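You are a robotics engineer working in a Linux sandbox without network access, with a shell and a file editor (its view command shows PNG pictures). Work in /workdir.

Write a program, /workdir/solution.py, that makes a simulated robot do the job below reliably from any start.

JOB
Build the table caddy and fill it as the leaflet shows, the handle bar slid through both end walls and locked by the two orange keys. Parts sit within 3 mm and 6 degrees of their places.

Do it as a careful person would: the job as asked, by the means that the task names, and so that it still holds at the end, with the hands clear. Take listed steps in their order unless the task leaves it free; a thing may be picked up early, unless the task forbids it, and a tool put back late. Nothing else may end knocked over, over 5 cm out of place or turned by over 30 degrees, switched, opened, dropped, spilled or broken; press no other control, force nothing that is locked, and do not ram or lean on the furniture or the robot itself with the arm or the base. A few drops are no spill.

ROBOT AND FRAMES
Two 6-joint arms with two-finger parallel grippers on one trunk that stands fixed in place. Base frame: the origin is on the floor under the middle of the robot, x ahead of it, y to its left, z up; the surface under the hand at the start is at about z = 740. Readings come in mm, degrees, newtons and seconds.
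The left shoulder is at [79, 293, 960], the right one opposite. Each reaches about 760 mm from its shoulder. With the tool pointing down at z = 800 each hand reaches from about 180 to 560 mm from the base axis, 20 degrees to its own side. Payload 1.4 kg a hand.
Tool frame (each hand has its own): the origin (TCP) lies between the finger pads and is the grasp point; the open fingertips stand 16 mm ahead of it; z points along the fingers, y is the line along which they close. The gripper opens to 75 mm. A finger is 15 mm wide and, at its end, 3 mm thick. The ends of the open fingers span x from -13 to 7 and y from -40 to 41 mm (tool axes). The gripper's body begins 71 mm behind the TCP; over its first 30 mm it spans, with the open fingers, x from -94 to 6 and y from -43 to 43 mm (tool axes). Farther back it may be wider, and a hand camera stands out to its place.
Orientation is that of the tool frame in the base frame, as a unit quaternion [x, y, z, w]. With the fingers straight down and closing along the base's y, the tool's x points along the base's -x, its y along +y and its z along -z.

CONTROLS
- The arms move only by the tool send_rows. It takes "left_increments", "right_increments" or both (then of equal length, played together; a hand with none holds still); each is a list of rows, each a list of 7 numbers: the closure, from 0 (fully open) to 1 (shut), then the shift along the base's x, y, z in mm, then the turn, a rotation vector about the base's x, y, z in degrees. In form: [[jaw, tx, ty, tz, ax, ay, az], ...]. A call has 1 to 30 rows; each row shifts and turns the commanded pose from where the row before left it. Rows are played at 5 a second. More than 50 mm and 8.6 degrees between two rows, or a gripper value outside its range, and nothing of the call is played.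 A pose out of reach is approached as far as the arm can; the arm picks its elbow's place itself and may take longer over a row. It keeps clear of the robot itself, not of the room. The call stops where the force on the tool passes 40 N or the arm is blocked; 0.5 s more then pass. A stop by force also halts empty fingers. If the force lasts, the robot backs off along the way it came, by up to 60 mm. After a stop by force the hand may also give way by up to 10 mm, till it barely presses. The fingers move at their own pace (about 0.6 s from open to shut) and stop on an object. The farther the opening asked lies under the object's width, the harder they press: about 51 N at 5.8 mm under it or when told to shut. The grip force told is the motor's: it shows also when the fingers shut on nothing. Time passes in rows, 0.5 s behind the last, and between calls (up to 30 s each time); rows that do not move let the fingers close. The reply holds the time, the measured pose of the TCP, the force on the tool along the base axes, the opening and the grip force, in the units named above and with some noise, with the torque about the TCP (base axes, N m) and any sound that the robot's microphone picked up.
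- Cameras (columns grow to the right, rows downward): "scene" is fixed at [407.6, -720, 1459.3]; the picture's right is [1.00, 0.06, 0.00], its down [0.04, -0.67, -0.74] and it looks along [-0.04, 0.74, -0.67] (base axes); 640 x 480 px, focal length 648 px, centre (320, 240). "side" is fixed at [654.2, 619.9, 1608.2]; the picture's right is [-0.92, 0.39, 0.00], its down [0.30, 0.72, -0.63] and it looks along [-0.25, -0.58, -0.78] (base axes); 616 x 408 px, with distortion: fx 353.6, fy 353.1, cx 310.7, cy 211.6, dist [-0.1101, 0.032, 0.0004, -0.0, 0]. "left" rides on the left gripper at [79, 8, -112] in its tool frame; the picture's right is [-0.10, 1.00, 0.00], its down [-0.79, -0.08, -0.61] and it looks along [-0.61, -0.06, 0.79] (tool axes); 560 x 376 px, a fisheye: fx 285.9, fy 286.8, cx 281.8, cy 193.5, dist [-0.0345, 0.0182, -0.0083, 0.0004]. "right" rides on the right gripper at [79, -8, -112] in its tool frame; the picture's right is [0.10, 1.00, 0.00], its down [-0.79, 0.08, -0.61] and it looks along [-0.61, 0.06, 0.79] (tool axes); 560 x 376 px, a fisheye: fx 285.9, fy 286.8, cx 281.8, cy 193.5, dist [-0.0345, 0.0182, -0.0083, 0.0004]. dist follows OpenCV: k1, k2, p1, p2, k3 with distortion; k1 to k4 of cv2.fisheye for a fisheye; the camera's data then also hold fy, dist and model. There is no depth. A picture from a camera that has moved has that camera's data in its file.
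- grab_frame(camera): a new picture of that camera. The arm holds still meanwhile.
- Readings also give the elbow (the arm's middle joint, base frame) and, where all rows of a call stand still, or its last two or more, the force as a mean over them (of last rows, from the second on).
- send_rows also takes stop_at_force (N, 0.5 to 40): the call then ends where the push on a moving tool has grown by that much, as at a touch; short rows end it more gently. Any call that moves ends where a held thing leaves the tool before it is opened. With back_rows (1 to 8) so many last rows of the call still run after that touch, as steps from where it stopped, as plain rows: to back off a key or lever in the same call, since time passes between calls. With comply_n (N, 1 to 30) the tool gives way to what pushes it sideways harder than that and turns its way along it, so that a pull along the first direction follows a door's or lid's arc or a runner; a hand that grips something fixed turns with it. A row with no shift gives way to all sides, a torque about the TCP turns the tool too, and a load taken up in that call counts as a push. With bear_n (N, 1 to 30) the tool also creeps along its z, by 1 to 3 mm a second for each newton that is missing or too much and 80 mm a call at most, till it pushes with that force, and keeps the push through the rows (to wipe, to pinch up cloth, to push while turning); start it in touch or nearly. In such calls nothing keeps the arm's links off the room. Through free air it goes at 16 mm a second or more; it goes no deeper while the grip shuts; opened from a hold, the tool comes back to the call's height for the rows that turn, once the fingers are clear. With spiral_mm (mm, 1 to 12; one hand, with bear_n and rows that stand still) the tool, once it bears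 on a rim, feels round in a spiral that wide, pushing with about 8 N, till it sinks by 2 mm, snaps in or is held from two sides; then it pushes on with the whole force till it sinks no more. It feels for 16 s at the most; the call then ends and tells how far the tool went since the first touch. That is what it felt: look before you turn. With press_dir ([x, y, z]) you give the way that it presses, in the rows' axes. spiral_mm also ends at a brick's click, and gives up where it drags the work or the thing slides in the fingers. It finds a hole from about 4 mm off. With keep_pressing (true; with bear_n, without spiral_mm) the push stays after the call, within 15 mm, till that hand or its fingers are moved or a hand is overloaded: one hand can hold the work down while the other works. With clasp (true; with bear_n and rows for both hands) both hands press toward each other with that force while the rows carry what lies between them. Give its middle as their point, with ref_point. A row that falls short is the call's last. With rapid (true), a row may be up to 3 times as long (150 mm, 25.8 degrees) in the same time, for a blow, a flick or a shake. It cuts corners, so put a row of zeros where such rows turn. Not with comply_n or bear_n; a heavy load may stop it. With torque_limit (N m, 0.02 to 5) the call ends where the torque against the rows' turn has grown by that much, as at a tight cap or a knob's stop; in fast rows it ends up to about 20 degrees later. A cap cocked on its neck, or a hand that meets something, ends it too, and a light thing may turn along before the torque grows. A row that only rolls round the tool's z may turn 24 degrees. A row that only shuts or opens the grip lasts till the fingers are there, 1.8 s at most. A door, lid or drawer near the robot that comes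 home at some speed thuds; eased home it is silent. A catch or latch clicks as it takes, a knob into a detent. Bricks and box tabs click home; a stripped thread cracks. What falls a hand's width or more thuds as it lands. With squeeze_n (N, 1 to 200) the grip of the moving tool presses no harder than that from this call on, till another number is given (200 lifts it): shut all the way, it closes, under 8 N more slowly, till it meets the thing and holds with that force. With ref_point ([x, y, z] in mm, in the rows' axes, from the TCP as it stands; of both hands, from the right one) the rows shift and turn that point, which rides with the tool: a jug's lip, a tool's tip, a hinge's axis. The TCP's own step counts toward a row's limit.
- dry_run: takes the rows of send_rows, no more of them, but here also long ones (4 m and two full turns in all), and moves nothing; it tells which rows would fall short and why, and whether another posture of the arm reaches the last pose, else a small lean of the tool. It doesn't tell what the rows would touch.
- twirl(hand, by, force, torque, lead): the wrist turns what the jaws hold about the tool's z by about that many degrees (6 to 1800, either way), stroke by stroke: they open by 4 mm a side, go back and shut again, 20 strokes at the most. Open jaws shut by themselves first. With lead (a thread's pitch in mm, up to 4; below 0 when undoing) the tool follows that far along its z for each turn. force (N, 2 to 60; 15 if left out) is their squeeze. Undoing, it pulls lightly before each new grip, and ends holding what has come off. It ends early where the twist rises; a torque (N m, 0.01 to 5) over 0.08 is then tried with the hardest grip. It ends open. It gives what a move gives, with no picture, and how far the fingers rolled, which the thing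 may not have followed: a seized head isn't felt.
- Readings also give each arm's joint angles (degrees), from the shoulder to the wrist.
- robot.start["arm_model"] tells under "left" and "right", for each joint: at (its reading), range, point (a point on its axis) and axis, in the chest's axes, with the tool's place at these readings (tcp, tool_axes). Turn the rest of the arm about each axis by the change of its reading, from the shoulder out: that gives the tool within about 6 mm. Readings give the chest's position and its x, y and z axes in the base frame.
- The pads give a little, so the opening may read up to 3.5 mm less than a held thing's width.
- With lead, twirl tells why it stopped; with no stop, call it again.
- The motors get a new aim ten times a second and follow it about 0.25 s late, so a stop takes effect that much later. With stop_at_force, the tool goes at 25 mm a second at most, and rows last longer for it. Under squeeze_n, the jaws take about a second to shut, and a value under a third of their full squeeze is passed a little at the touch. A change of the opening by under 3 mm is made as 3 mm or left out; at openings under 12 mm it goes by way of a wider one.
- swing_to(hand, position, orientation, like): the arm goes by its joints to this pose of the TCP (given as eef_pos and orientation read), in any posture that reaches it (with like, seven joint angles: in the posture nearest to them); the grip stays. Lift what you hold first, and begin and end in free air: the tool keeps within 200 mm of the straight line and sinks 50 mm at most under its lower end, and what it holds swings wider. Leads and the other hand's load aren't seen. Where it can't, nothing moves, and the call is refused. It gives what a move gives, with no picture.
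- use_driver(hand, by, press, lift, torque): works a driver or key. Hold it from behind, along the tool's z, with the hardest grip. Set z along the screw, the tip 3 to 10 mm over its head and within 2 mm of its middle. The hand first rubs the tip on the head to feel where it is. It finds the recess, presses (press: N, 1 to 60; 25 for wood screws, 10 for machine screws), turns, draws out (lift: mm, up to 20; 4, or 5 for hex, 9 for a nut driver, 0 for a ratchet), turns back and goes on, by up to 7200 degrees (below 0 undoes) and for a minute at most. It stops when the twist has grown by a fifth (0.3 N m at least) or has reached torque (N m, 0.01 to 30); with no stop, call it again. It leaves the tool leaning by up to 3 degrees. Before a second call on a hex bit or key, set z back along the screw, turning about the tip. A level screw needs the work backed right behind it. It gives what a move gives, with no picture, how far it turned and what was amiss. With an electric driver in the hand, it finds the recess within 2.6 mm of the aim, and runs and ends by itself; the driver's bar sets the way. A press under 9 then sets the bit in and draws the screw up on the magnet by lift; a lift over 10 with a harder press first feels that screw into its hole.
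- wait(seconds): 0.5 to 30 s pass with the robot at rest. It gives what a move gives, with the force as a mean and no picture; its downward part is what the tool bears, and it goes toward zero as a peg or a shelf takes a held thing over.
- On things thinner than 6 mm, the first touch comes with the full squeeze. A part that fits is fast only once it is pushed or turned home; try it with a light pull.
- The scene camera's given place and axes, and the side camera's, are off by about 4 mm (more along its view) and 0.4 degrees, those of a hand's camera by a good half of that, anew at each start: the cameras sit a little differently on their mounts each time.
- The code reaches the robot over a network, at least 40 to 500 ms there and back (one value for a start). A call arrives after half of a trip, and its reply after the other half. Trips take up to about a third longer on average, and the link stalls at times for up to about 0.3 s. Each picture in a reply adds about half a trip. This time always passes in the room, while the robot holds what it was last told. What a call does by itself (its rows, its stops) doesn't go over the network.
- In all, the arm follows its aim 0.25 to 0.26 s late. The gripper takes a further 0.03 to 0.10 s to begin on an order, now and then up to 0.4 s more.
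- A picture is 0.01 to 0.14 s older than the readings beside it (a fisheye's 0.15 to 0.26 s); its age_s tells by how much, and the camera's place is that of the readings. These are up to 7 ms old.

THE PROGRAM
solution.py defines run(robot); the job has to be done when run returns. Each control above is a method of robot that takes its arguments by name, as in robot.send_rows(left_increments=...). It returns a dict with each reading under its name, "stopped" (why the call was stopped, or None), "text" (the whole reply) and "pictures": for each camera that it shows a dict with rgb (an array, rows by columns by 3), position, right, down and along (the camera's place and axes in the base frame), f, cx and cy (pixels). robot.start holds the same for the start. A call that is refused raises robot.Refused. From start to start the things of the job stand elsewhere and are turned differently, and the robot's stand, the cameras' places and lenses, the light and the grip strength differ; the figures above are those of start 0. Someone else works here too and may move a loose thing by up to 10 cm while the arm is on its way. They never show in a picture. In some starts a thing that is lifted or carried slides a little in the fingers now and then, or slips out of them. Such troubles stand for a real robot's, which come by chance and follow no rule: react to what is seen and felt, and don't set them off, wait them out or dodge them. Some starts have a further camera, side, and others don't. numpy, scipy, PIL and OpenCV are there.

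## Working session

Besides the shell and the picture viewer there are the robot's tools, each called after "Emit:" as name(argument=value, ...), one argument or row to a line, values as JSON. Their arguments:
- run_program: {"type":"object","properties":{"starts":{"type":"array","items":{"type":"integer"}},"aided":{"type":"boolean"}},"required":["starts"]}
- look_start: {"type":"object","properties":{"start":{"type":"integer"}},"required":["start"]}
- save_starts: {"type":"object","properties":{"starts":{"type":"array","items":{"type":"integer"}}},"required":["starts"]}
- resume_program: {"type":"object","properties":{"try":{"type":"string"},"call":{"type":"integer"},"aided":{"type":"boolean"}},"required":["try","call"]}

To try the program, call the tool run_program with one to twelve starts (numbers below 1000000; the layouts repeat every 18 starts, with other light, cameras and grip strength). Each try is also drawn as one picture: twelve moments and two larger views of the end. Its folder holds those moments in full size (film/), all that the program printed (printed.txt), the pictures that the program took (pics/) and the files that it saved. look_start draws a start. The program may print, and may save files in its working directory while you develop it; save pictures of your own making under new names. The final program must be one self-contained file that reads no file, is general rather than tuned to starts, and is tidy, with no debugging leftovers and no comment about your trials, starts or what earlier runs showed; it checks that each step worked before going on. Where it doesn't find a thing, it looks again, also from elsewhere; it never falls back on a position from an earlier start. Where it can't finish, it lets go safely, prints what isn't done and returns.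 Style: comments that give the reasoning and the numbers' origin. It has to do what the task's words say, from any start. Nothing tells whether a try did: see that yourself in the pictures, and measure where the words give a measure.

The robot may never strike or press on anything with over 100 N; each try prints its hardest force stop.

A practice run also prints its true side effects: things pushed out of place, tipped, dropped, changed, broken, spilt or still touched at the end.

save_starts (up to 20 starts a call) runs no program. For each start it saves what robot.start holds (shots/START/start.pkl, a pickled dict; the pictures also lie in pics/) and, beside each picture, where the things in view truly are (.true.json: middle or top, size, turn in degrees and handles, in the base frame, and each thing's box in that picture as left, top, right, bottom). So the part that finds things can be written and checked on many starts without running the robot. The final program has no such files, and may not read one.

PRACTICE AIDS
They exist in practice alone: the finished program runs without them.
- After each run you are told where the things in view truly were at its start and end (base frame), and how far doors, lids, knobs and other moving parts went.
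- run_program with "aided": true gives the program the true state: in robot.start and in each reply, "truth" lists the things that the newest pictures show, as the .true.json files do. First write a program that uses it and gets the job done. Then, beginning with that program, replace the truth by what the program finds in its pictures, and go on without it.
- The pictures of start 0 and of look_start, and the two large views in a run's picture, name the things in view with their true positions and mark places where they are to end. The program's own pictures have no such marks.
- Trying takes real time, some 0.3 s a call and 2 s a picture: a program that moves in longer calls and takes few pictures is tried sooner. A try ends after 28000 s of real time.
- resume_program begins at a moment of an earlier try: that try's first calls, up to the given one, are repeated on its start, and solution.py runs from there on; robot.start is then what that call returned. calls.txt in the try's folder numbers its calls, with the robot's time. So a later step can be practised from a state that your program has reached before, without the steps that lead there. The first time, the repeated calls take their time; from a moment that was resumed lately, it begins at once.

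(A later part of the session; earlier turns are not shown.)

```bash
cd /workdir; wc -l dev/*.py; cat solution.py
```

```text
    39 dev/basic.py
    31 dev/cam.py
   136 dev/harness.py
    41 dev/kin.py
   103 dev/s00_math.py
   256 dev/s10_shapes.py
   225 dev/s20_view.py
   158 dev/s25_find.py
    91 dev/s30_chain.py
   224 dev/s40_belief.py
   150 dev/s50_hand.py
   239 dev/s60_plan.py
   209 dev/s70_shop.py
   206 dev/s75_scout.py
   252 dev/s80_hold.py
   157 dev/s81_salvage.py
   197 dev/s82_site.py
   301 dev/s85_build.py
    31 dev/tools.py
  3046 total
import sys; sys.path.insert(0,'/workdir/dev')
from harness import *
@main
def run(robot):
    w=restore(robot,'/workdir/runs/038_start31/ck/552.pk'); del w.todo[0]
    for p in w.things:
        if isinstance(p,Part): p.webs=[]
    part,local=w.todo[0]; seat=Seat(w.base,local); part.stand_in(*part.home)
    cost,hand,grip=w.choose(part,part.pose(),seat.pose())
    w.reach_for(hand,part,grip,part.opening+5,True)
    def tr():
        robot.grab_frame(camera='scene')
        T=[t for t in G.truth if 'end wall' in t['name'] and t['centre'][0]>580]
        return [(t['centre'],t.get('tilt')) for t in T]
    hand.arrive(gripping(part,grip)@pose((0,0,-part.standoff)),2.0)
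    hand.glide(gripping(part,grip),stop_at_force=20); w.look_at(hand,part)
    upright=part.parent.pose()@part.anchor
    log('q',hand.q,hand.chain.margin(hand.q))
    for force,ag in ((10,8),(200,8),(10,11),(200,11),(10,14),(200,14),(10,11),(200,11),(10,14),(200,14),(200,17),(10,17),(200,20)):
        hand.arrive(upright@grip)
        tool=upright@grip; outward=np.sign(grip[1,2])*upright[:3,1]
        pushing=pose(tool[:3,3]+ag*outward,turn(np.cross(tool[:3,2],outward)*ag/200)@tool[:3,:3])
        hand.shut(force)
        log('case',force,ag,'light',hand.opening,*gap(upright@grip,hand.pose()),G.last['right_contact_force'],G.last['right_finger_force'],tr())
        hand.trace([shifted(pushing,h*Z) for h in (0,0,2,4,7)],pressed=True)
        log('          lifted',hand.opening,*gap(upright@grip,hand.pose()),G.last['right_contact_force'],G.last['right_finger_force'],tr())
        hand.trace([shifted(pushing,h*Z) for h in (3,0)],pressed=True)
        hand.relax(); hand.open(part.opening+5)
        log('          let go',tr())
```

```bash
cd /workdir; cat dev/s80_hold.py
```

```text
from s75_scout import *

# ---------------------------------------------------------------- taking and carrying

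IN_HAND = np.array([1.2, 0.3, 1.2, 0.4, 1.2, 0.3])   # between the pads a part can only sit off within their plane
NUDGED = flat(0.5, 0.3)                              # how far a touch may shift the caddy
LEANING = np.array([0, 0, 0, 0.4, 0, 0])             # how far the bar may rock an end wall in its notches
SLIPPING = np.array([1.2, 0, 0, 0, 0, 0])            # how far a touch may push the bar along its slots


def squared(part, grip):
    """The pads press a part flat between them: the nearest grip for which that holds."""
    closing = unit(grip[:3, 1] * ((1, 1, 0) if part.round else (0, 1, 0)))
    r, pad = turn(np.cross(grip[:3, 1], closing)) @ grip[:3, :3], put(grip, PAD)
    return pose(pad - (pad @ closing) * closing - r @ PAD, r)


def slant(part, grip):
    """By how many degrees the fingers lean out of a sheet's plane."""
    return np.degrees(np.arcsin(abs(grip[1, 2]))) if part.slants else 0


def gripping(part, grip):
    """The tool's pose for a grip. The fingers go round a sheet that leans in its rack, but they don't lean with it."""
    tool = part.pose() @ grip
    return pose(tool[:3, 3], (part.parent.pose() @ part.anchor @ grip)[:3, :3]) if part.racked() else tool


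class Seat:
    """Where a part belongs: a pose in the axes of its host, or of the room."""

    def __init__(self, host, local):
        self.host, self.local = host, local

    def pose(self):
        return self.local if self.host is None else self.host.pose() @ self.local

    def offset(self, part):
        """How far a part is from the seat, along and about the seat's axes."""
        return np.concatenate(gap(np.eye(4), inv(self.pose()) @ part.pose()))

    def tool(self, part, shift):
        """The tool's pose that holds the part this far from the seat."""
        return self.pose() @ pose(shift) @ inv(part.local())


class Handler(Scout):
    def holder(self, part):
        return next((hand for hand in self.hands if hand.load is part), None)

    def disturb(self, doubt=NUDGED):
        """The caddy has been touched: it may have slid along, and the bar's friction may keep its end walls leaning."""
        self.base.loosen(doubt)
        if self.bar.parent is self.base:
            self.bar.loosen(SLIPPING)
        for end in self.ends:
            if self.threaded(end):
                end.loosen(LEANING)

    def threaded(self, end):
        """Whether the bar is in this end wall's slot, or just before it."""
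        if end.parent is not self.base or not self.bar.known():
            return False
        return np.all(np.abs(put(inv(self.bar.pose()) @ end.pose(), (0, 0, BAR_Z))) < (100, 8, 8))

    def seat_costs(self, hand, part, seat, grips):
        return seat_costs(hand, part, seat, grips, self.obstacles([part], seat[0, 3] + 100))

    def choose(self, part, place, seat):
        """The cost, the hand and the tool's pose on the part that best suit both taking it from `place` and seating it."""
        options = []
        for hand in [hand for hand in self.hands if hand.load in (None, part)]:
            costs, tools = pick_costs(hand, part, place, self.obstacles([part], place[0, 3]))
            fit = np.flatnonzero(np.isfinite(costs))
            if len(fit):
                costs[fit] += self.seat_costs(hand, part, seat, part.grips[fit]).min(1)
            options.append((costs.min(), hand, tools[costs.argmin()]))
        return min(options, key=lambda option: option[0])

    def can_seat(self, part, seat):
        """Whether a part can go to its seat without a change of grip, from where it is or as it is held."""
        hand = self.holder(part)
        if hand is None:
            return np.isfinite(self.choose(part, part.pose(), seat.pose())[0])
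        return not hand.pinching and np.isfinite(self.seat_costs(hand, part, seat.pose(), inv(part.local())[None]).min())

    def look_at(self, hand, part):
        """Look at a part that is to be taken. Gives its support. A sheet in its rack is seen edge on; the rack vouches for it."""
        if not part.racked():
            return self.look(hand).get(part, 1)
        rack = part.parent
        part.loosen(4 * LEANING)   # its slot lets it lean by 4 degrees
        support = self.look(hand).get(rack, 1)
        if self.view.shown.get(rack, 0) > 30:   # the arm's model is least sure at the end of its reach
            self.refit(self.view, rack, support, [flat(2.5, 0.4), flat(5, 0.8)])
        return 1

    def reach_for(self, hand, part, grip, opening, wary):
        """Bring the open fingers to a part, just clear of it. False if it turns out to be elsewhere.

        wary: a loose part has to show in the picture, else it is searched for."""
        place = part.pose()
        self.note(part.name, hand.side, grip[:3, 3], grip[:3, 2])
        hand.open(opening)
        self.go(hand, hand.solve(gripping(part, grip) @ pose((0, 0, -part.standoff))))
        if self.look_at(hand, part) < SEEN and part.parent is None and wary:
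            self.recover(part)
            return False
        return np.linalg.norm(gap(place, part.pose())[0]) < 12

    def refit(self, view, thing, support, doubts, about=None):
        """Fit a thing again with more and more doubt; a fit is kept only if it is clearly better. Gives the support."""
        for doubt in doubts:
            if support < 0.5:
                before = self.belief.x.copy(), self.belief.cov.copy()
                thing.loosen(doubt, about)
                again = self.refine(view, self.family(thing)).get(thing, 0)
                self.note("   refit", thing.name, round(support, 2), round(again, 2))
                if again > max(support + 0.2, 0.45):
                    support = again
                else:
                    self.belief.x, self.belief.cov = before
        return support

    def grasp(self, part, seat):
        """Close a hand on a part where it stands. Gives the hand."""
        if part.racked():
            part.stand_in(*part.home)
        for attempt in range(4):
            cost, hand, grip = self.choose(part, part.pose(), seat.pose())
            if not np.isfinite(cost):
                raise Trouble(f"no way to hold the {part.name}")
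            if self.reach_for(hand, part, grip, part.opening + slant(part, grip) / 2, attempt == 0):
                part.taken_from = part.pose()
                self.close_on(hand, part, grip)
                return hand
        raise Trouble(f"the {part.name} doesn't stay in one place")

    def ease_out(self, hand, part, grip):
        """Fingers that shut at a slant lever a tall sheet against the side of its slot, where it jams, and pull the hand along by 6 mm.

        So they shut lightly, and the hand holds against that pull while it lifts the sheet out."""
        upright = part.parent.pose() @ part.anchor
        against = 7 * np.sign(grip[1, 2]) * upright[:3, 1]
        hand.shut(10)
        self.note("   light", hand.opening, gap(upright @ grip, hand.pose())[0])
        hand.trace([shifted(upright @ grip, against + height * Z) for height in (0, 0, 3, 6, 9, 12, 15, 18)], pressed=True)
        self.note("   lifted", hand.opening, hand.force, gap(upright @ grip, hand.pose())[0])

    def close_on(self, hand, part, grip):
        """Put the open fingers round a part and shut them."""
        hand.arrive(gripping(part, grip) @ pose((0, 0, -part.standoff)), 2.0)
        if not hand.glide(gripping(part, grip), stop_at_force=20):
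            raise Trouble(f"the fingers don't get round the {part.name}")
        place = part.pose()
        self.look_at(hand, part)
        if np.linalg.norm(gap(place, part.pose())[0]) > 8:
            raise Trouble(f"the {part.name} was moved")
        hand.arrive(gripping(part, grip))
        planned, grip = grip, squared(part, inv(part.pose()) @ hand.pose())
        if part in self.ends and part.racked() and slant(part, planned) > 1:
            self.ease_out(hand, part, planned)
        hand.shut(part.force)
        self.note("   shut", hand.opening)
        if not hand.holds(part.width):
            if part.racked():
                part.lose()
            raise Trouble(f"missed the {part.name}")
        if part.round:
            grip = level(0, 0, 0, 90 - np.degrees(np.arctan2(grip[1, 1], grip[0, 1]))) @ grip
        hand.load, hand.span, hand.pinching = part, part.width, False
        part.attach(hand.tool, inv(grip), EXACT).loosen(IN_HAND, hand.pose() @ pose(PAD))

    def straddle(self, hand, part, grip):
        """Lower the fingertips on both sides of a flat part's web. A finger has little room in a slot, so this may take some tries."""
        normal = part.shape.axes[:3, 2]
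        up = -np.sign(normal @ grip[:3, 2]) * normal
        for _ in range(8):
            hand.arrive(part.pose() @ pose(7.5 * up) @ grip)
            self.look(hand)
            hand.arrive(part.pose() @ pose(7.5 * up) @ grip, 0.8)
            hand.glide(part.pose() @ pose(-3.2 * up) @ grip, 3, pressed=True)
            part.loosen(NUDGED if part is self.base else free(0.7, 0.7))
            self.note("pinch", gap(grip, inv(part.pose()) @ hand.pose()))
            if gap(grip, inv(part.pose()) @ hand.pose())[0] @ up < 0:
                return
        raise Trouble(f"can't get the fingers round the {part.name}")

    def get_clear(self, hand, least=0):
        """Draw a hand straight back, or its load up (the bar out of its slots), by at least so far and until it is in free air."""
        load, tool = hand.load, hand.pose()
        if load is None:
            hand.open(max(hand.opening + 8, 14) if hand.closure == 1 else hand.opening)
            way, balls, room = -tool[:3, 2], hand_balls(hand.opening), 3
        else:
            way = load.pose()[:3, :3] @ load.way_out(inv(load.local())) if load is self.bar and any(map(self.threaded, self.ends)) else Z
            balls, room = self.balls_of(hand)[-len(load.skin):], 7   # more than a bottle's play in its cell
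        tools = np.array([shifted(tool, far * way) for far in np.arange(least, 190, 4)])
        clear = (room_at(tools, balls, self.bodies([load]))[:-1] > room) | (hand.chain.margin(hand.solve(tools[1:])).min(1) < 1)
        if least or not clear[0]:
            goal = tools[np.argmax(clear)]
            hand.glide(goal, 4, pressed=True)
            if load is not None and gap(hand.pose(), goal)[0] @ way > 12 and hand.force > 15:
                hand.relax()
                hand.load = None
                load.lose()
                raise Trouble(f"the {load.name} is stuck")

    def fetch(self, part, seat):
        """Have a part in hand, just before its seat. Gives the hand, the seat turned the best way, and the way out of it."""
        hand = self.holder(part)
        if hand is None:
            hand = self.grasp(part, seat)
            self.get_clear(hand, max(part.lift + part.taken_from[2, 3] - part.pose()[2, 3], 0))
        grip = inv(part.local())
        costs = self.seat_costs(hand, part, seat.pose(), grip[None])[0]
        if not np.isfinite(costs.min()):
            raise Trouble(f"can't reach the {part.name}'s place")
        seat, out = Seat(seat.host, seat.local @ part.turns[costs.argmin()]), part.way_out(grip)
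        self.go(hand, hand.solve(seat.tool(part, (part.entry + 12) * out)))
        return hand, seat, out

    def observe(self, hand, seat, out, far, spot=(0, 0, 0)):
        """Bring the other camera up to watch the load go in from this far; spot: where it has to fit, in the seat's axes."""
        part, place = hand.load, seat.pose()
        tools = [seat.tool(part, share * far * out) for share in (1, 0.5, 0)]
        tools = np.array(tools + [tools[-1] @ pose((0, 0, -part.standoff))])
        self.watch(hand, tools, put(place, spot), place[:3, :3] @ out, self.family(self.bar if seat.host is self.bar else self.base))

    def inspect(self, hand):
        """Look at the load from both hands. It may have slid in the fingers since the last time, which shows from the side."""
        part, pads = hand.load, hand.pose() @ pose(PAD)
        part.loosen(IN_HAND * (0.5, 0.2, 0.5, 0.2, 0.5, 0.2), pads)
        before = part.local()   # dev
        support = self.look(self.partner(hand)).get(part, 1)
        if self.view.shown.get(part, 0) > 30:
            self.refit(self.view, part, support, [IN_HAND * (size, 1, size, 1, size, 1) for size in (3, 8)], pads)
        self.look(hand)
        slid = np.concatenate(gap(inv(before) @ pose(PAD), inv(part.local()) @ pose(PAD)))   # dev
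        if np.abs(slid).max() > 1.5:   # dev
            self.note("   SLID", slid)

    def release(self, hand, host, local, doubt):
        """Let go of the load, which is taken to stand at this pose, and draw the fingers back."""
        part = hand.load
        if not part.round:   # a bottle isn't pressed down, and would be shifted by it
            hand.relax()
        hand.load = None
        hand.open(hand.span + 8)
        part.attach(host, local, doubt)
        hand.glide(hand.pose() @ pose((0, 0, -part.standoff)), 6)
        self.disturb()
```

```bash
cd /workdir; cat dev/s50_hand.py dev/s70_shop.py
```

```text
from s40_belief import *

# ---------------------------------------------------------------- moving an arm

WIDE = 75.0   # the gripper's full opening
# Friction holds each joint still until its aim is about this many degrees ahead.
STICTION = np.array([0.06, 0.24, 0.1, 0.46, 0.46, 0.55])


class Trouble(Exception):
    """A step can't go on as planned."""


class Hand:
    """One arm with its gripper and camera. Poses are true ones; q are angles as the robot reads them."""

    def __init__(self, robot, belief, side):
        start = robot.start
        self.robot, self.side = robot, side
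        self.chain = Chain(start["arm_model"][side], start["chest position"])
        self.arm, self.tool = Linkage(belief, self.chain), Frame(belief)
        self.aim, self.closure = read_pose(start, side), 0.0
        self.load, self.span = None, None   # the part in hand, and its width between the pads
        self.pinching = False               # whether it is held by a web, which is no good for putting it in
        self.lens = View(start["pictures"][side])
        self.camera = Frame(belief).attach(self.tool, inv(self.aim) @ self.lens.told, free(2.5, 0.3))
        self.tips = [Frame(belief, "fingertip", fingertip(sign)) for sign in (1, -1)]
        self.read(start)

    def read(self, reply):
        self.q = self.chain.read(read_pose(reply, self.side), reply[self.side + "_joint angles"])
        self.opening, self.force = reply[self.side + "_gripper_width"], np.linalg.norm(reply[self.side + "_contact_force"])
        self.arm.read(self.q)
        self.tool.attach(self.arm, np.eye(4), free(0.12, 0.06))   # the readings' noise

    def pose(self):
        return self.tool.pose()

    def solve(self, tools):
        return self.arm.solve(np.asarray(tools) @ inv(self.tool.local()))

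    def holds(self, width):
        """The pads give, so the opening reads up to 3.5 mm less than a held thing's width."""
        return -4.5 < self.opening - width < 1.5

    def balls(self, q, extra):
        """Centres and radii of balls that cover the arm: `extra` (in tool axes) first, then eleven for the links."""
        tool, joint, axis = self.arm.place(np.atleast_2d(q))
        upper, fore = joint[:, 2] - joint[:, 1], joint[:, 3] - joint[:, 2]
        back = unit(np.cross(fore, axis[:, 2]))   # the forearm's housing lies to this side of its axis
        links = [(joint[:, 4], 42), (joint[:, 4] - 52 * axis[:, 4], 44), (joint[:, 3], 44)]
        links += [(joint[:, 2] + share * fore + 50 * (1 - share) * back, radius) for share, radius in ((0.75, 42), (0.5, 42), (0.25, 74))]
        links += [(joint[:, 2] + 20 * back, 66)] + [(joint[:, 1] + share * upper, 40) for share in (0.75, 0.5, 0.25, 0)]
        centres, radii = zip(*links)
        return np.concatenate([put_all(tool, extra[:, :3]), np.stack(centres, 1)], 1), np.r_[extra[:, 3], radii]

    def send(self, aims, **options):
        """Play commanded poses, one a row. True if all of them ran."""
        for first in range(0, len(aims), 30):
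            rows, aim = [], self.aim
            for goal in aims[first:first + 30]:   # the robot rounds each row to a tenth, so the rest goes into the next one
                shift, spin = np.round(gap(aim, goal), 1)
                aim = pose(aim[:3, 3] + shift, turn(np.radians(spin)) @ aim[:3, :3])
                rows.append([round(self.closure, 2), *shift.tolist(), *spin.tolist()])
            reply = self.robot.send_rows(**{self.side + "_increments": rows}, **options)
            self.read(reply)
            ran = not reply["stopped"] and not any("out of reach" in key for key in reply)
            self.aim = aim if ran else read_pose(reply, self.side)   # the robot goes on from where it got to
            if self.load is not None and not self.holds(self.span):
                part, self.load = self.load, None
                part.lose()
                raise Trouble(f"the {part.name} slipped out of the fingers")
            if not ran:
                return False
        return True

    def follow(self, path, rest=1, pressed=False, **options):
        """Go through these angles, one set a row, each joint's aim leading by its friction."""
        way, aims = np.clip((self.chain.solve(self.aim) - self.q) / STICTION, -1, 1), []
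        for before, q in zip([self.q] + list(path), path):
            way = np.clip(way + (q - before) / 0.12, -1, 1)
            aims.append(q + way * STICTION)
        poses = [self.aim]
        for aim in self.chain.place(np.array(aims + aims[-1:] * rest))[0]:   # no row may be longer than 50 mm or 8.6 degrees
            last, (shift, spin) = poses[-1], gap(poses[-1], aim)
            count = int(max(np.linalg.norm(shift) / 48, np.linalg.norm(spin) / 8.3)) + 1
            poses += [blend(last, aim, (i + 1) / count) for i in range(count)]
        ran = self.send(poses[1:], **options)
        self.trail(way, path[-1], pressed, ran)
        if ran and not pressed and self.force < 8:
            self.learn(path[-1])
        return ran

    def learn(self, goal):
        """A miss in free air is up to 3 mm of chance, and for the rest sag or a commanded pose that isn't where it was thought.

        The robot moves that pose without a word when it has to keep clear of itself, so a large miss counts nearly in full."""
        shift, spin = gap(*self.chain.place(np.array([self.q, goal]))[0])
        large = soft(np.linalg.norm(shift), 3, 7)
        self.aim = pose(self.aim[:3, 3] - (0.12 + 0.55 * large) * np.clip(shift, -5, 5), turn(np.radians(-0.12 * spin)) @ self.aim[:3, :3])

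    def trace(self, tools, **options):
        path = self.solve(tools)
        if np.any(self.chain.margin(path) < [0, 0, -5, 0, 0, 0]):
            raise Trouble(f"the {self.side} hand can't reach")
        return self.follow(path, **options)

    def glide(self, goal, pace=8.0, **options):
        """A straight line at `pace` mm a row, slower at its end."""
        now = self.pose()
        shift, spin = gap(now, goal)
        count = int(max(np.linalg.norm(shift) / pace, np.linalg.norm(spin) / (pace / 3)) * 1.3) + 1
        shares = np.sin(np.pi / 2 * np.arange(1, count + 1) / count)
        return self.trace([blend(now, goal, share) for share in shares], **options)

    def arrive(self, goal, within=1.0, pace=8.0):
        """Go straight to a pose in free air and correct what friction left over."""
        misses = []
        for _ in range(3):
            shift, spin = gap(self.pose(), goal)
            if np.linalg.norm(shift) < within and np.linalg.norm(spin) < 0.5 * within:
                return
            misses.append(shift)
            # friction doesn't leave 4 mm twice running and the same way
            if (len(misses) > 2 and min(unit(shift) @ miss for miss in misses[1:]) > 4) or not self.glide(goal, pace):
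                raise Trouble(f"the {self.side} hand ran into something")

    def travel(self, corners):
        """Follow straight lines in joint space, slowing down at each corner."""
        path = []
        for a, b in zip([self.q] + corners, corners):
            tools = self.chain.place(np.linspace(a, b, 9))[0]
            steps = np.array([[np.linalg.norm(part) for part in gap(p, n)] for p, n in zip(tools, tools[1:])])
            rows = max(8 * np.max(steps / (32, 7)), np.abs(b - a).max() / 7)   # 160 mm and 35 degrees a second
            speed = np.minimum(1, (np.minimum(np.arange(int(rows) + 3), np.arange(int(rows) + 3)[::-1]) + 1) / 3)
            path += list(a + (b - a) * (np.cumsum(speed) / speed.sum())[:, None])
        if not self.follow(path):
            raise Trouble(f"the {self.side} hand was stopped on its way")

    def relax(self):
        """Stop pushing: aim at where the arm is."""
        self.send([self.chain.place(self.q)[0]] * 2)

    def open(self, width):
        self.closure = 1 - width / WIDE
        self.send([self.aim] * 2)

    def shut(self, force=200):
        self.closure = 1.0
        self.send([self.aim] * 4, squeeze_n=force)
from s60_plan import *
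import copy

# ---------------------------------------------------------------- the robot at its table

REST = np.array([10.0, -22, 88, 97, 0, 0])   # drawn back and up, out of the other arm's way
CROSS_SPOTS = [(side * x, 0, z, x / 60 + (z - 34) / 15) for x, z in ((15, 34), (22, 34), (34, 34), (24, 39), (31, 39)) for side in (1, -1)]
# The higher spots on the bar are for when it lies on the table.
BAR_SPOTS = [(side * x, 0, z, (x - 78) / 15 + 1.5 * (z - 0.5)) for x, z in ((78, 0.5), (83, 0.5), (80, 3.5)) for side in (1, -1)]


def notched(part, height):
    """The web between a sheet's end and its outer notch is 10.8 mm wide; opened to 15 mm, a finger is in the notch's middle."""
    return part.with_web(10.8, 15, [(65.5, height)])


def tabbed(belief, name, shape):
    return notched(Part(belief, name, shape, 6, [(0, 0, 21, 0), (-12, 0, 26, 0.3), (12, 0, 26, 0.3)], 42, 22, 9), 38)


def end_wall(belief):
    spots = [(0, 0, 113, 0)] + [(side * x, 0, z, cost) for x, z, cost in ((17, 103, 0.2), (32, 82, 0.6), (48, 58, 1.2)) for side in (1, -1)]
    part = Part(belief, "end wall", END_WALL, 6, spots, 48, 28, 80)
    part.opening = 30   # its top may lean by 9 mm in the rack
    part.slants = [(tilt, 2 + tilt / 4) for tilt in (7, 10, 13, 16)]
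    return notched(part, 10)


def bottle(belief, name, profiles, paint):
    """Bottles are held by their caps, which stay above the walls; one that lies on its side may be taken by its body first."""
    (radius, low), (_, high) = profiles[1][:2]
    part = Part(belief, name, Bottle(profiles, paint), 2 * radius, [(0, 0, (low + high) / 2 + 1.7, 0)], 40, 15, 48, range(-45, 46, 9), 20)
    part.webs = [Web(42, 62, [spin @ pose((-8, 0, 28), rot(Y, 90)) for spin in part.turns])]
    return part


def orange_key(belief):
    """A fallen key is pinched across its stem; if that is hemmed in, it is first moved by its head or from end to end."""
    part = Part(belief, "key", KEY, 6, [(0, 0, 20, 0)], 28, 26, 27)
    return part.with_web(7, 17, [(0, -11)]).with_web(20, 30, [(0, 19)]).with_web(47, 57, [(0, 6.5)], 0)


def placed(things):
    return [(thing.shape, thing.pose()) for thing in things]


class Workshop:
    def __init__(self, robot):
        self.robot, self.belief = robot, Belief()
        belief, self.rng = self.belief, self.belief.rng
        self.hands = [Hand(robot, belief, side) for side in ("left", "right")]
        self.cameras = {hand.side: hand.camera for hand in self.hands}
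        self.cameras["scene"] = Frame(belief).attach(None, View(robot.start["pictures"]["scene"]).told, np.array([4, 4, 7, 0.4, 0.4, 0.4]))
        self.left_rack, self.right_rack = Frame(belief, "left rack", LEFT_RACK), Frame(belief, "right rack", RIGHT_RACK)
        self.key_block, self.cradle = Frame(belief, "key block", KEY_BLOCK), Frame(belief, "cradle", CRADLE)
        # The base is pinched between its edge and an outer slot, in which one fingertip then stands 3.5 mm deep or more.
        self.base = Part(belief, "base", BASE, 75 - PITCH - 3.15, [(x - 2, 68.7, 2, 0) for x in (-28, 28)], 25, 0, 0, (8, 0, -10, -20, -30))
        self.base.opening = 22
        self.walls = [tabbed(belief, "side wall", SIDE_WALL), tabbed(belief, "tabbed divider", DIVIDER), tabbed(belief, "side wall", SIDE_WALL)]
        self.cross = notched(Part(belief, "cross divider", CROSS, 6, CROSS_SPOTS, 32, 24, 48), 10)
        self.ends = [end_wall(belief), end_wall(belief)]
        self.bottles = [bottle(belief, "salt shaker", SHAKER, WHITE), bottle(belief, "pepper shaker", SHAKER, BLACK),
                        bottle(belief, "sauce bottle", SQUEEZER, RED), bottle(belief, "mustard bottle", SQUEEZER, YELLOW)]
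        self.bar = Part(belief, "handle bar", BAR, 16, BAR_SPOTS, 30, 25, 148).with_web(16, 28, [(0, 0), (40, 0), (75, 0)], 0)
        self.keys = [orange_key(belief), orange_key(belief)]
        for sheet, y in zip(self.walls, (-45, 0, 45)):
            sheet.stand_in(self.left_rack, level(0, y, 0))
        for sheet, y in zip([self.cross] + self.ends, (-45, 0, 45)):
            sheet.stand_in(self.right_rack, level(0, y, -12))
        for part, y in zip(self.keys, (-22, 22)):
            part.stand_in(self.key_block, level(0, y, 0))
        self.things = [self.left_rack, self.right_rack, self.key_block, self.cradle, self.base, *self.walls, self.cross,
                       *self.ends, *self.bottles, self.bar, *self.keys]

    def partner(self, hand):
        return self.hands[hand is self.hands[0]]

    def bodies(self, but=()):
        return placed(thing for thing in self.things if thing.known() and thing not in but)

    def obstacles(self, but=(), reach=0.0):
        """The leaflet stands just behind the racks, except where a thing to be reached shows that it doesn't."""
        if not self.right_rack.known():
            return [(UNSEEN, np.eye(4)), (BACKDROP, pose((560, 0, TABLE)))]
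        x, y = self.right_rack.pose()[:2, 3]
        return self.bodies(but) + [(BACKDROP, pose((max(x + 82, reach + 35), 0, TABLE))), (NEIGHBOURS, pose((0, y, TABLE)))]

    def robot_bodies(self):
        links = [(Balls(centres[0], radii), np.eye(4)) for centres, radii in (hand.balls(hand.q, BODY_BALLS[-3:]) for hand in self.hands)]
        return links + [body for hand in self.hands for body in hand_bodies(hand.pose(), hand.opening)]

    def occluders(self, but):
        return self.bodies(but) + self.robot_bodies()

    def picture(self, name):
        readings = self.robot.wait(seconds=0.5)   # the joints creep for a moment, and the picture is older than the readings
        view = View(self.robot.grab_frame(camera=name)["pictures"][name])
        view.readings, view.camera = readings, self.cameras[name]
        self.recall(view)
        return view

    def recall(self, view):
        """Set the arms' model to the moment of this picture."""
        for hand in self.hands:
            hand.read(view.readings)
        view.pose = view.camera.pose()

    def refine(self, view, things=None):
        """Fit all known things in a picture. Gives each visible thing's support."""
        self.recall(view)
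        return self.belief.fit(view, view.camera, [thing for thing in things or self.things if thing.known()], self.occluders)

    def sight_fingertips(self, hand, view):
        for tip, side in zip(hand.tips, (1, -1)):
            tip.attach(hand.tool, pose((0, side * hand.opening / 2, 0)), np.array([0.1, 0.15, 0.1, 0, 0, 0]))
        return self.belief.settle(view, hand.camera, hand.tips, lambda things: [])

    # ------------------------------------------------ planned moves

    def balls_of(self, hand):
        return hand_balls(hand.opening) if hand.load is None else hand.load.balls(inv(hand.load.local()), hand.span)

    def swept(self, hand, q=None):
        centres, radii = hand.balls(hand.q if q is None else q, self.balls_of(hand))
        return centres.reshape(-1, 3), np.tile(radii, len(centres))

    def travel(self, hand, goal):
        """Travel to these angles if there is a free way as the other arm stands. True if there was."""
        other, load = self.partner(hand), hand.load
        if np.abs(other.q - REST).max() > 3 and between(*self.swept(hand, goal), *self.swept(other)) < 25:
            return False
        reach = hand.arm.place(np.array([hand.q, goal]))[0][:, 0, 3].max()
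        upright = load.local()[:3, 2] if load is not None and load.round and load.upright() else None
        way = plan_way(hand, hand.q, goal, self.balls_of(hand), self.obstacles([load], reach), self.swept(other), self.rng, upright)
        if way:
            hand.travel(way)
        return bool(way)

    def go(self, hand, goal):
        """Travel to these angles. The other arm draws back if it has to, and if this one hems it in, this one draws back first."""
        other = self.partner(hand)
        if hand.chain.margin(goal).min() < 0.5:
            raise Trouble(f"the {hand.side} hand can't reach")
        if self.travel(hand, goal):
            return
        if not self.travel(other, REST) and self.travel(hand, REST):
            self.travel(other, REST)
        if not self.travel(hand, goal):
            raise Trouble(f"no free way for the {hand.side} hand")

    def viewpoints(self, hand, target, bodies, keep_off, count=5000):
        """Random arm poses that are free and have the target in the clear part of the picture, above the fingertips."""
        rng = self.rng
        off, side = np.radians(rng.uniform(6, 45, count)), np.radians(rng.uniform(-30, 30, count))
        spot = hand.camera.local()[:3, 3] + rng.uniform(180, 340, (count, 1)) * np.c_[
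            -np.sin(off) * np.cos(side), np.sin(side), np.cos(off) * np.cos(side)]
        azimuth = np.degrees(np.arctan2(*(target - hand.chain.root)[1::-1]))
        tools = hand.chain.place(rng.uniform([azimuth - 30, 0, 90, 10, -65, -105], [azimuth + 30, 0, 90, 115, 65, 105], (count, 6)))[0]
        tools[:, :3, 3] = target - np.einsum("nij,nj->ni", tools[:, :3, :3], spot)
        q = hand.arm.solve(tools)
        q = q[hand.chain.margin(q).min(1) > 6]
        big = keep_off[1] > 20
        q = q[arm_room(hand, q, BODY_BALLS[-4:-2], [], (keep_off[0][big], keep_off[1][big])) > 12]   # a quick first sieve
        return q[arm_room(hand, q, hand_balls(hand.opening), bodies, keep_off) > 18]

    def insight(self, hand, tool, first, second, rest, spot):
        """What a picture from this tool pose would tell about the first bodies against the second, as an inverse covariance at `spot`."""
        view = copy.copy(hand.lens)
        view.pose = tool @ hand.camera.local()
        edges = view.edges(first + second + rest + hand_bodies(tool, hand.opening), len(first + second))
        rows = np.sum(view.slopes(edges["point"]) * edges["normal"][:, :, None], 1) @ twists(pose(spot))
        own = edges["body"] < len(first)
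        return np.linalg.inv(sum(np.linalg.inv(part.T @ part + 0.02 * np.eye(6)) for part in (rows[own], rows[~own])))

    def vantage(self, hand, target, doubt, keep_off):
        """Bring a hand's camera to the view of the target that leaves the least doubt(tool pose), clear of the balls `keep_off`."""
        other = self.partner(hand)
        bodies, balls = self.obstacles([other.load]), hand_balls(hand.opening)
        options = self.viewpoints(hand, target, bodies, keep_off)
        eyes = (hand.arm.place(options)[0] @ hand.camera.local())[:, :3, 3] - target
        options = options[np.argsort(np.linalg.norm(eyes, axis=1) + 0.5 * eyes[:, 2] + self.rng.uniform(0, 90, len(eyes)))[:28]]
        if arm_room(hand, hand.q, balls, bodies, keep_off)[0] > 7 and np.linalg.norm(hand.pose()[:3, 3] - target) < 300:
            options = np.vstack([options, hand.q])
        costs = [doubt(hand.arm.place(q)[0]) * (1 if np.array_equal(q, hand.q) else 1.2 + np.abs(q - hand.q).max() / 600) for q in options]
        for q in options[np.argsort(costs)[:6]]:
            if np.array_equal(q, hand.q):
                return
            way = plan_way(hand, hand.q, q, balls, bodies, self.swept(other), self.rng)
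            if way:
                return hand.travel(way)
        if not self.travel(hand, REST):
            raise Trouble(f"the {hand.side} hand can't get out of the way")

    def watch(self, worker, tools, spot, out, targets):
        """Bring the other hand's camera to where it best shows the worker's load (with the tool at tools[0]) against the targets.

        It keeps clear of the worker at all these tool poses. What counts is the fit at `spot`, across the direction `out`."""
        hand, load = self.partner(worker), worker.load
        held, seen, rest = [(load.shape, tools[0] @ load.local())], placed(targets), self.bodies([load, *targets])
        # The worker's own camera counts for less: it can't see a sheet slide, and of a glossy bottle little but the cap.
        known = self.insight(worker, tools[0], held, seen, rest, spot) * (0.02 if load.round else 0.3) + 0.1 * np.eye(6)
        known[:3, :3] += 4 * load.round * np.outer(tools[0][:3, 1], tools[0][:3, 1])   # the pads centre a cap
        weights = np.r_[1 - 0.6 * out ** 2, np.zeros(3) if load.round else 0.3 + 0.2 * out ** 2]
        rest = rest + hand_bodies(tools[0], worker.opening)

        def doubt(tool):
            return np.sqrt(weights @ np.diag(np.linalg.inv(known + self.insight(hand, tool, held, seen, rest, spot))))

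        self.vantage(hand, spot, doubt, self.swept(worker, np.vstack([worker.solve(tools), worker.q])))
```

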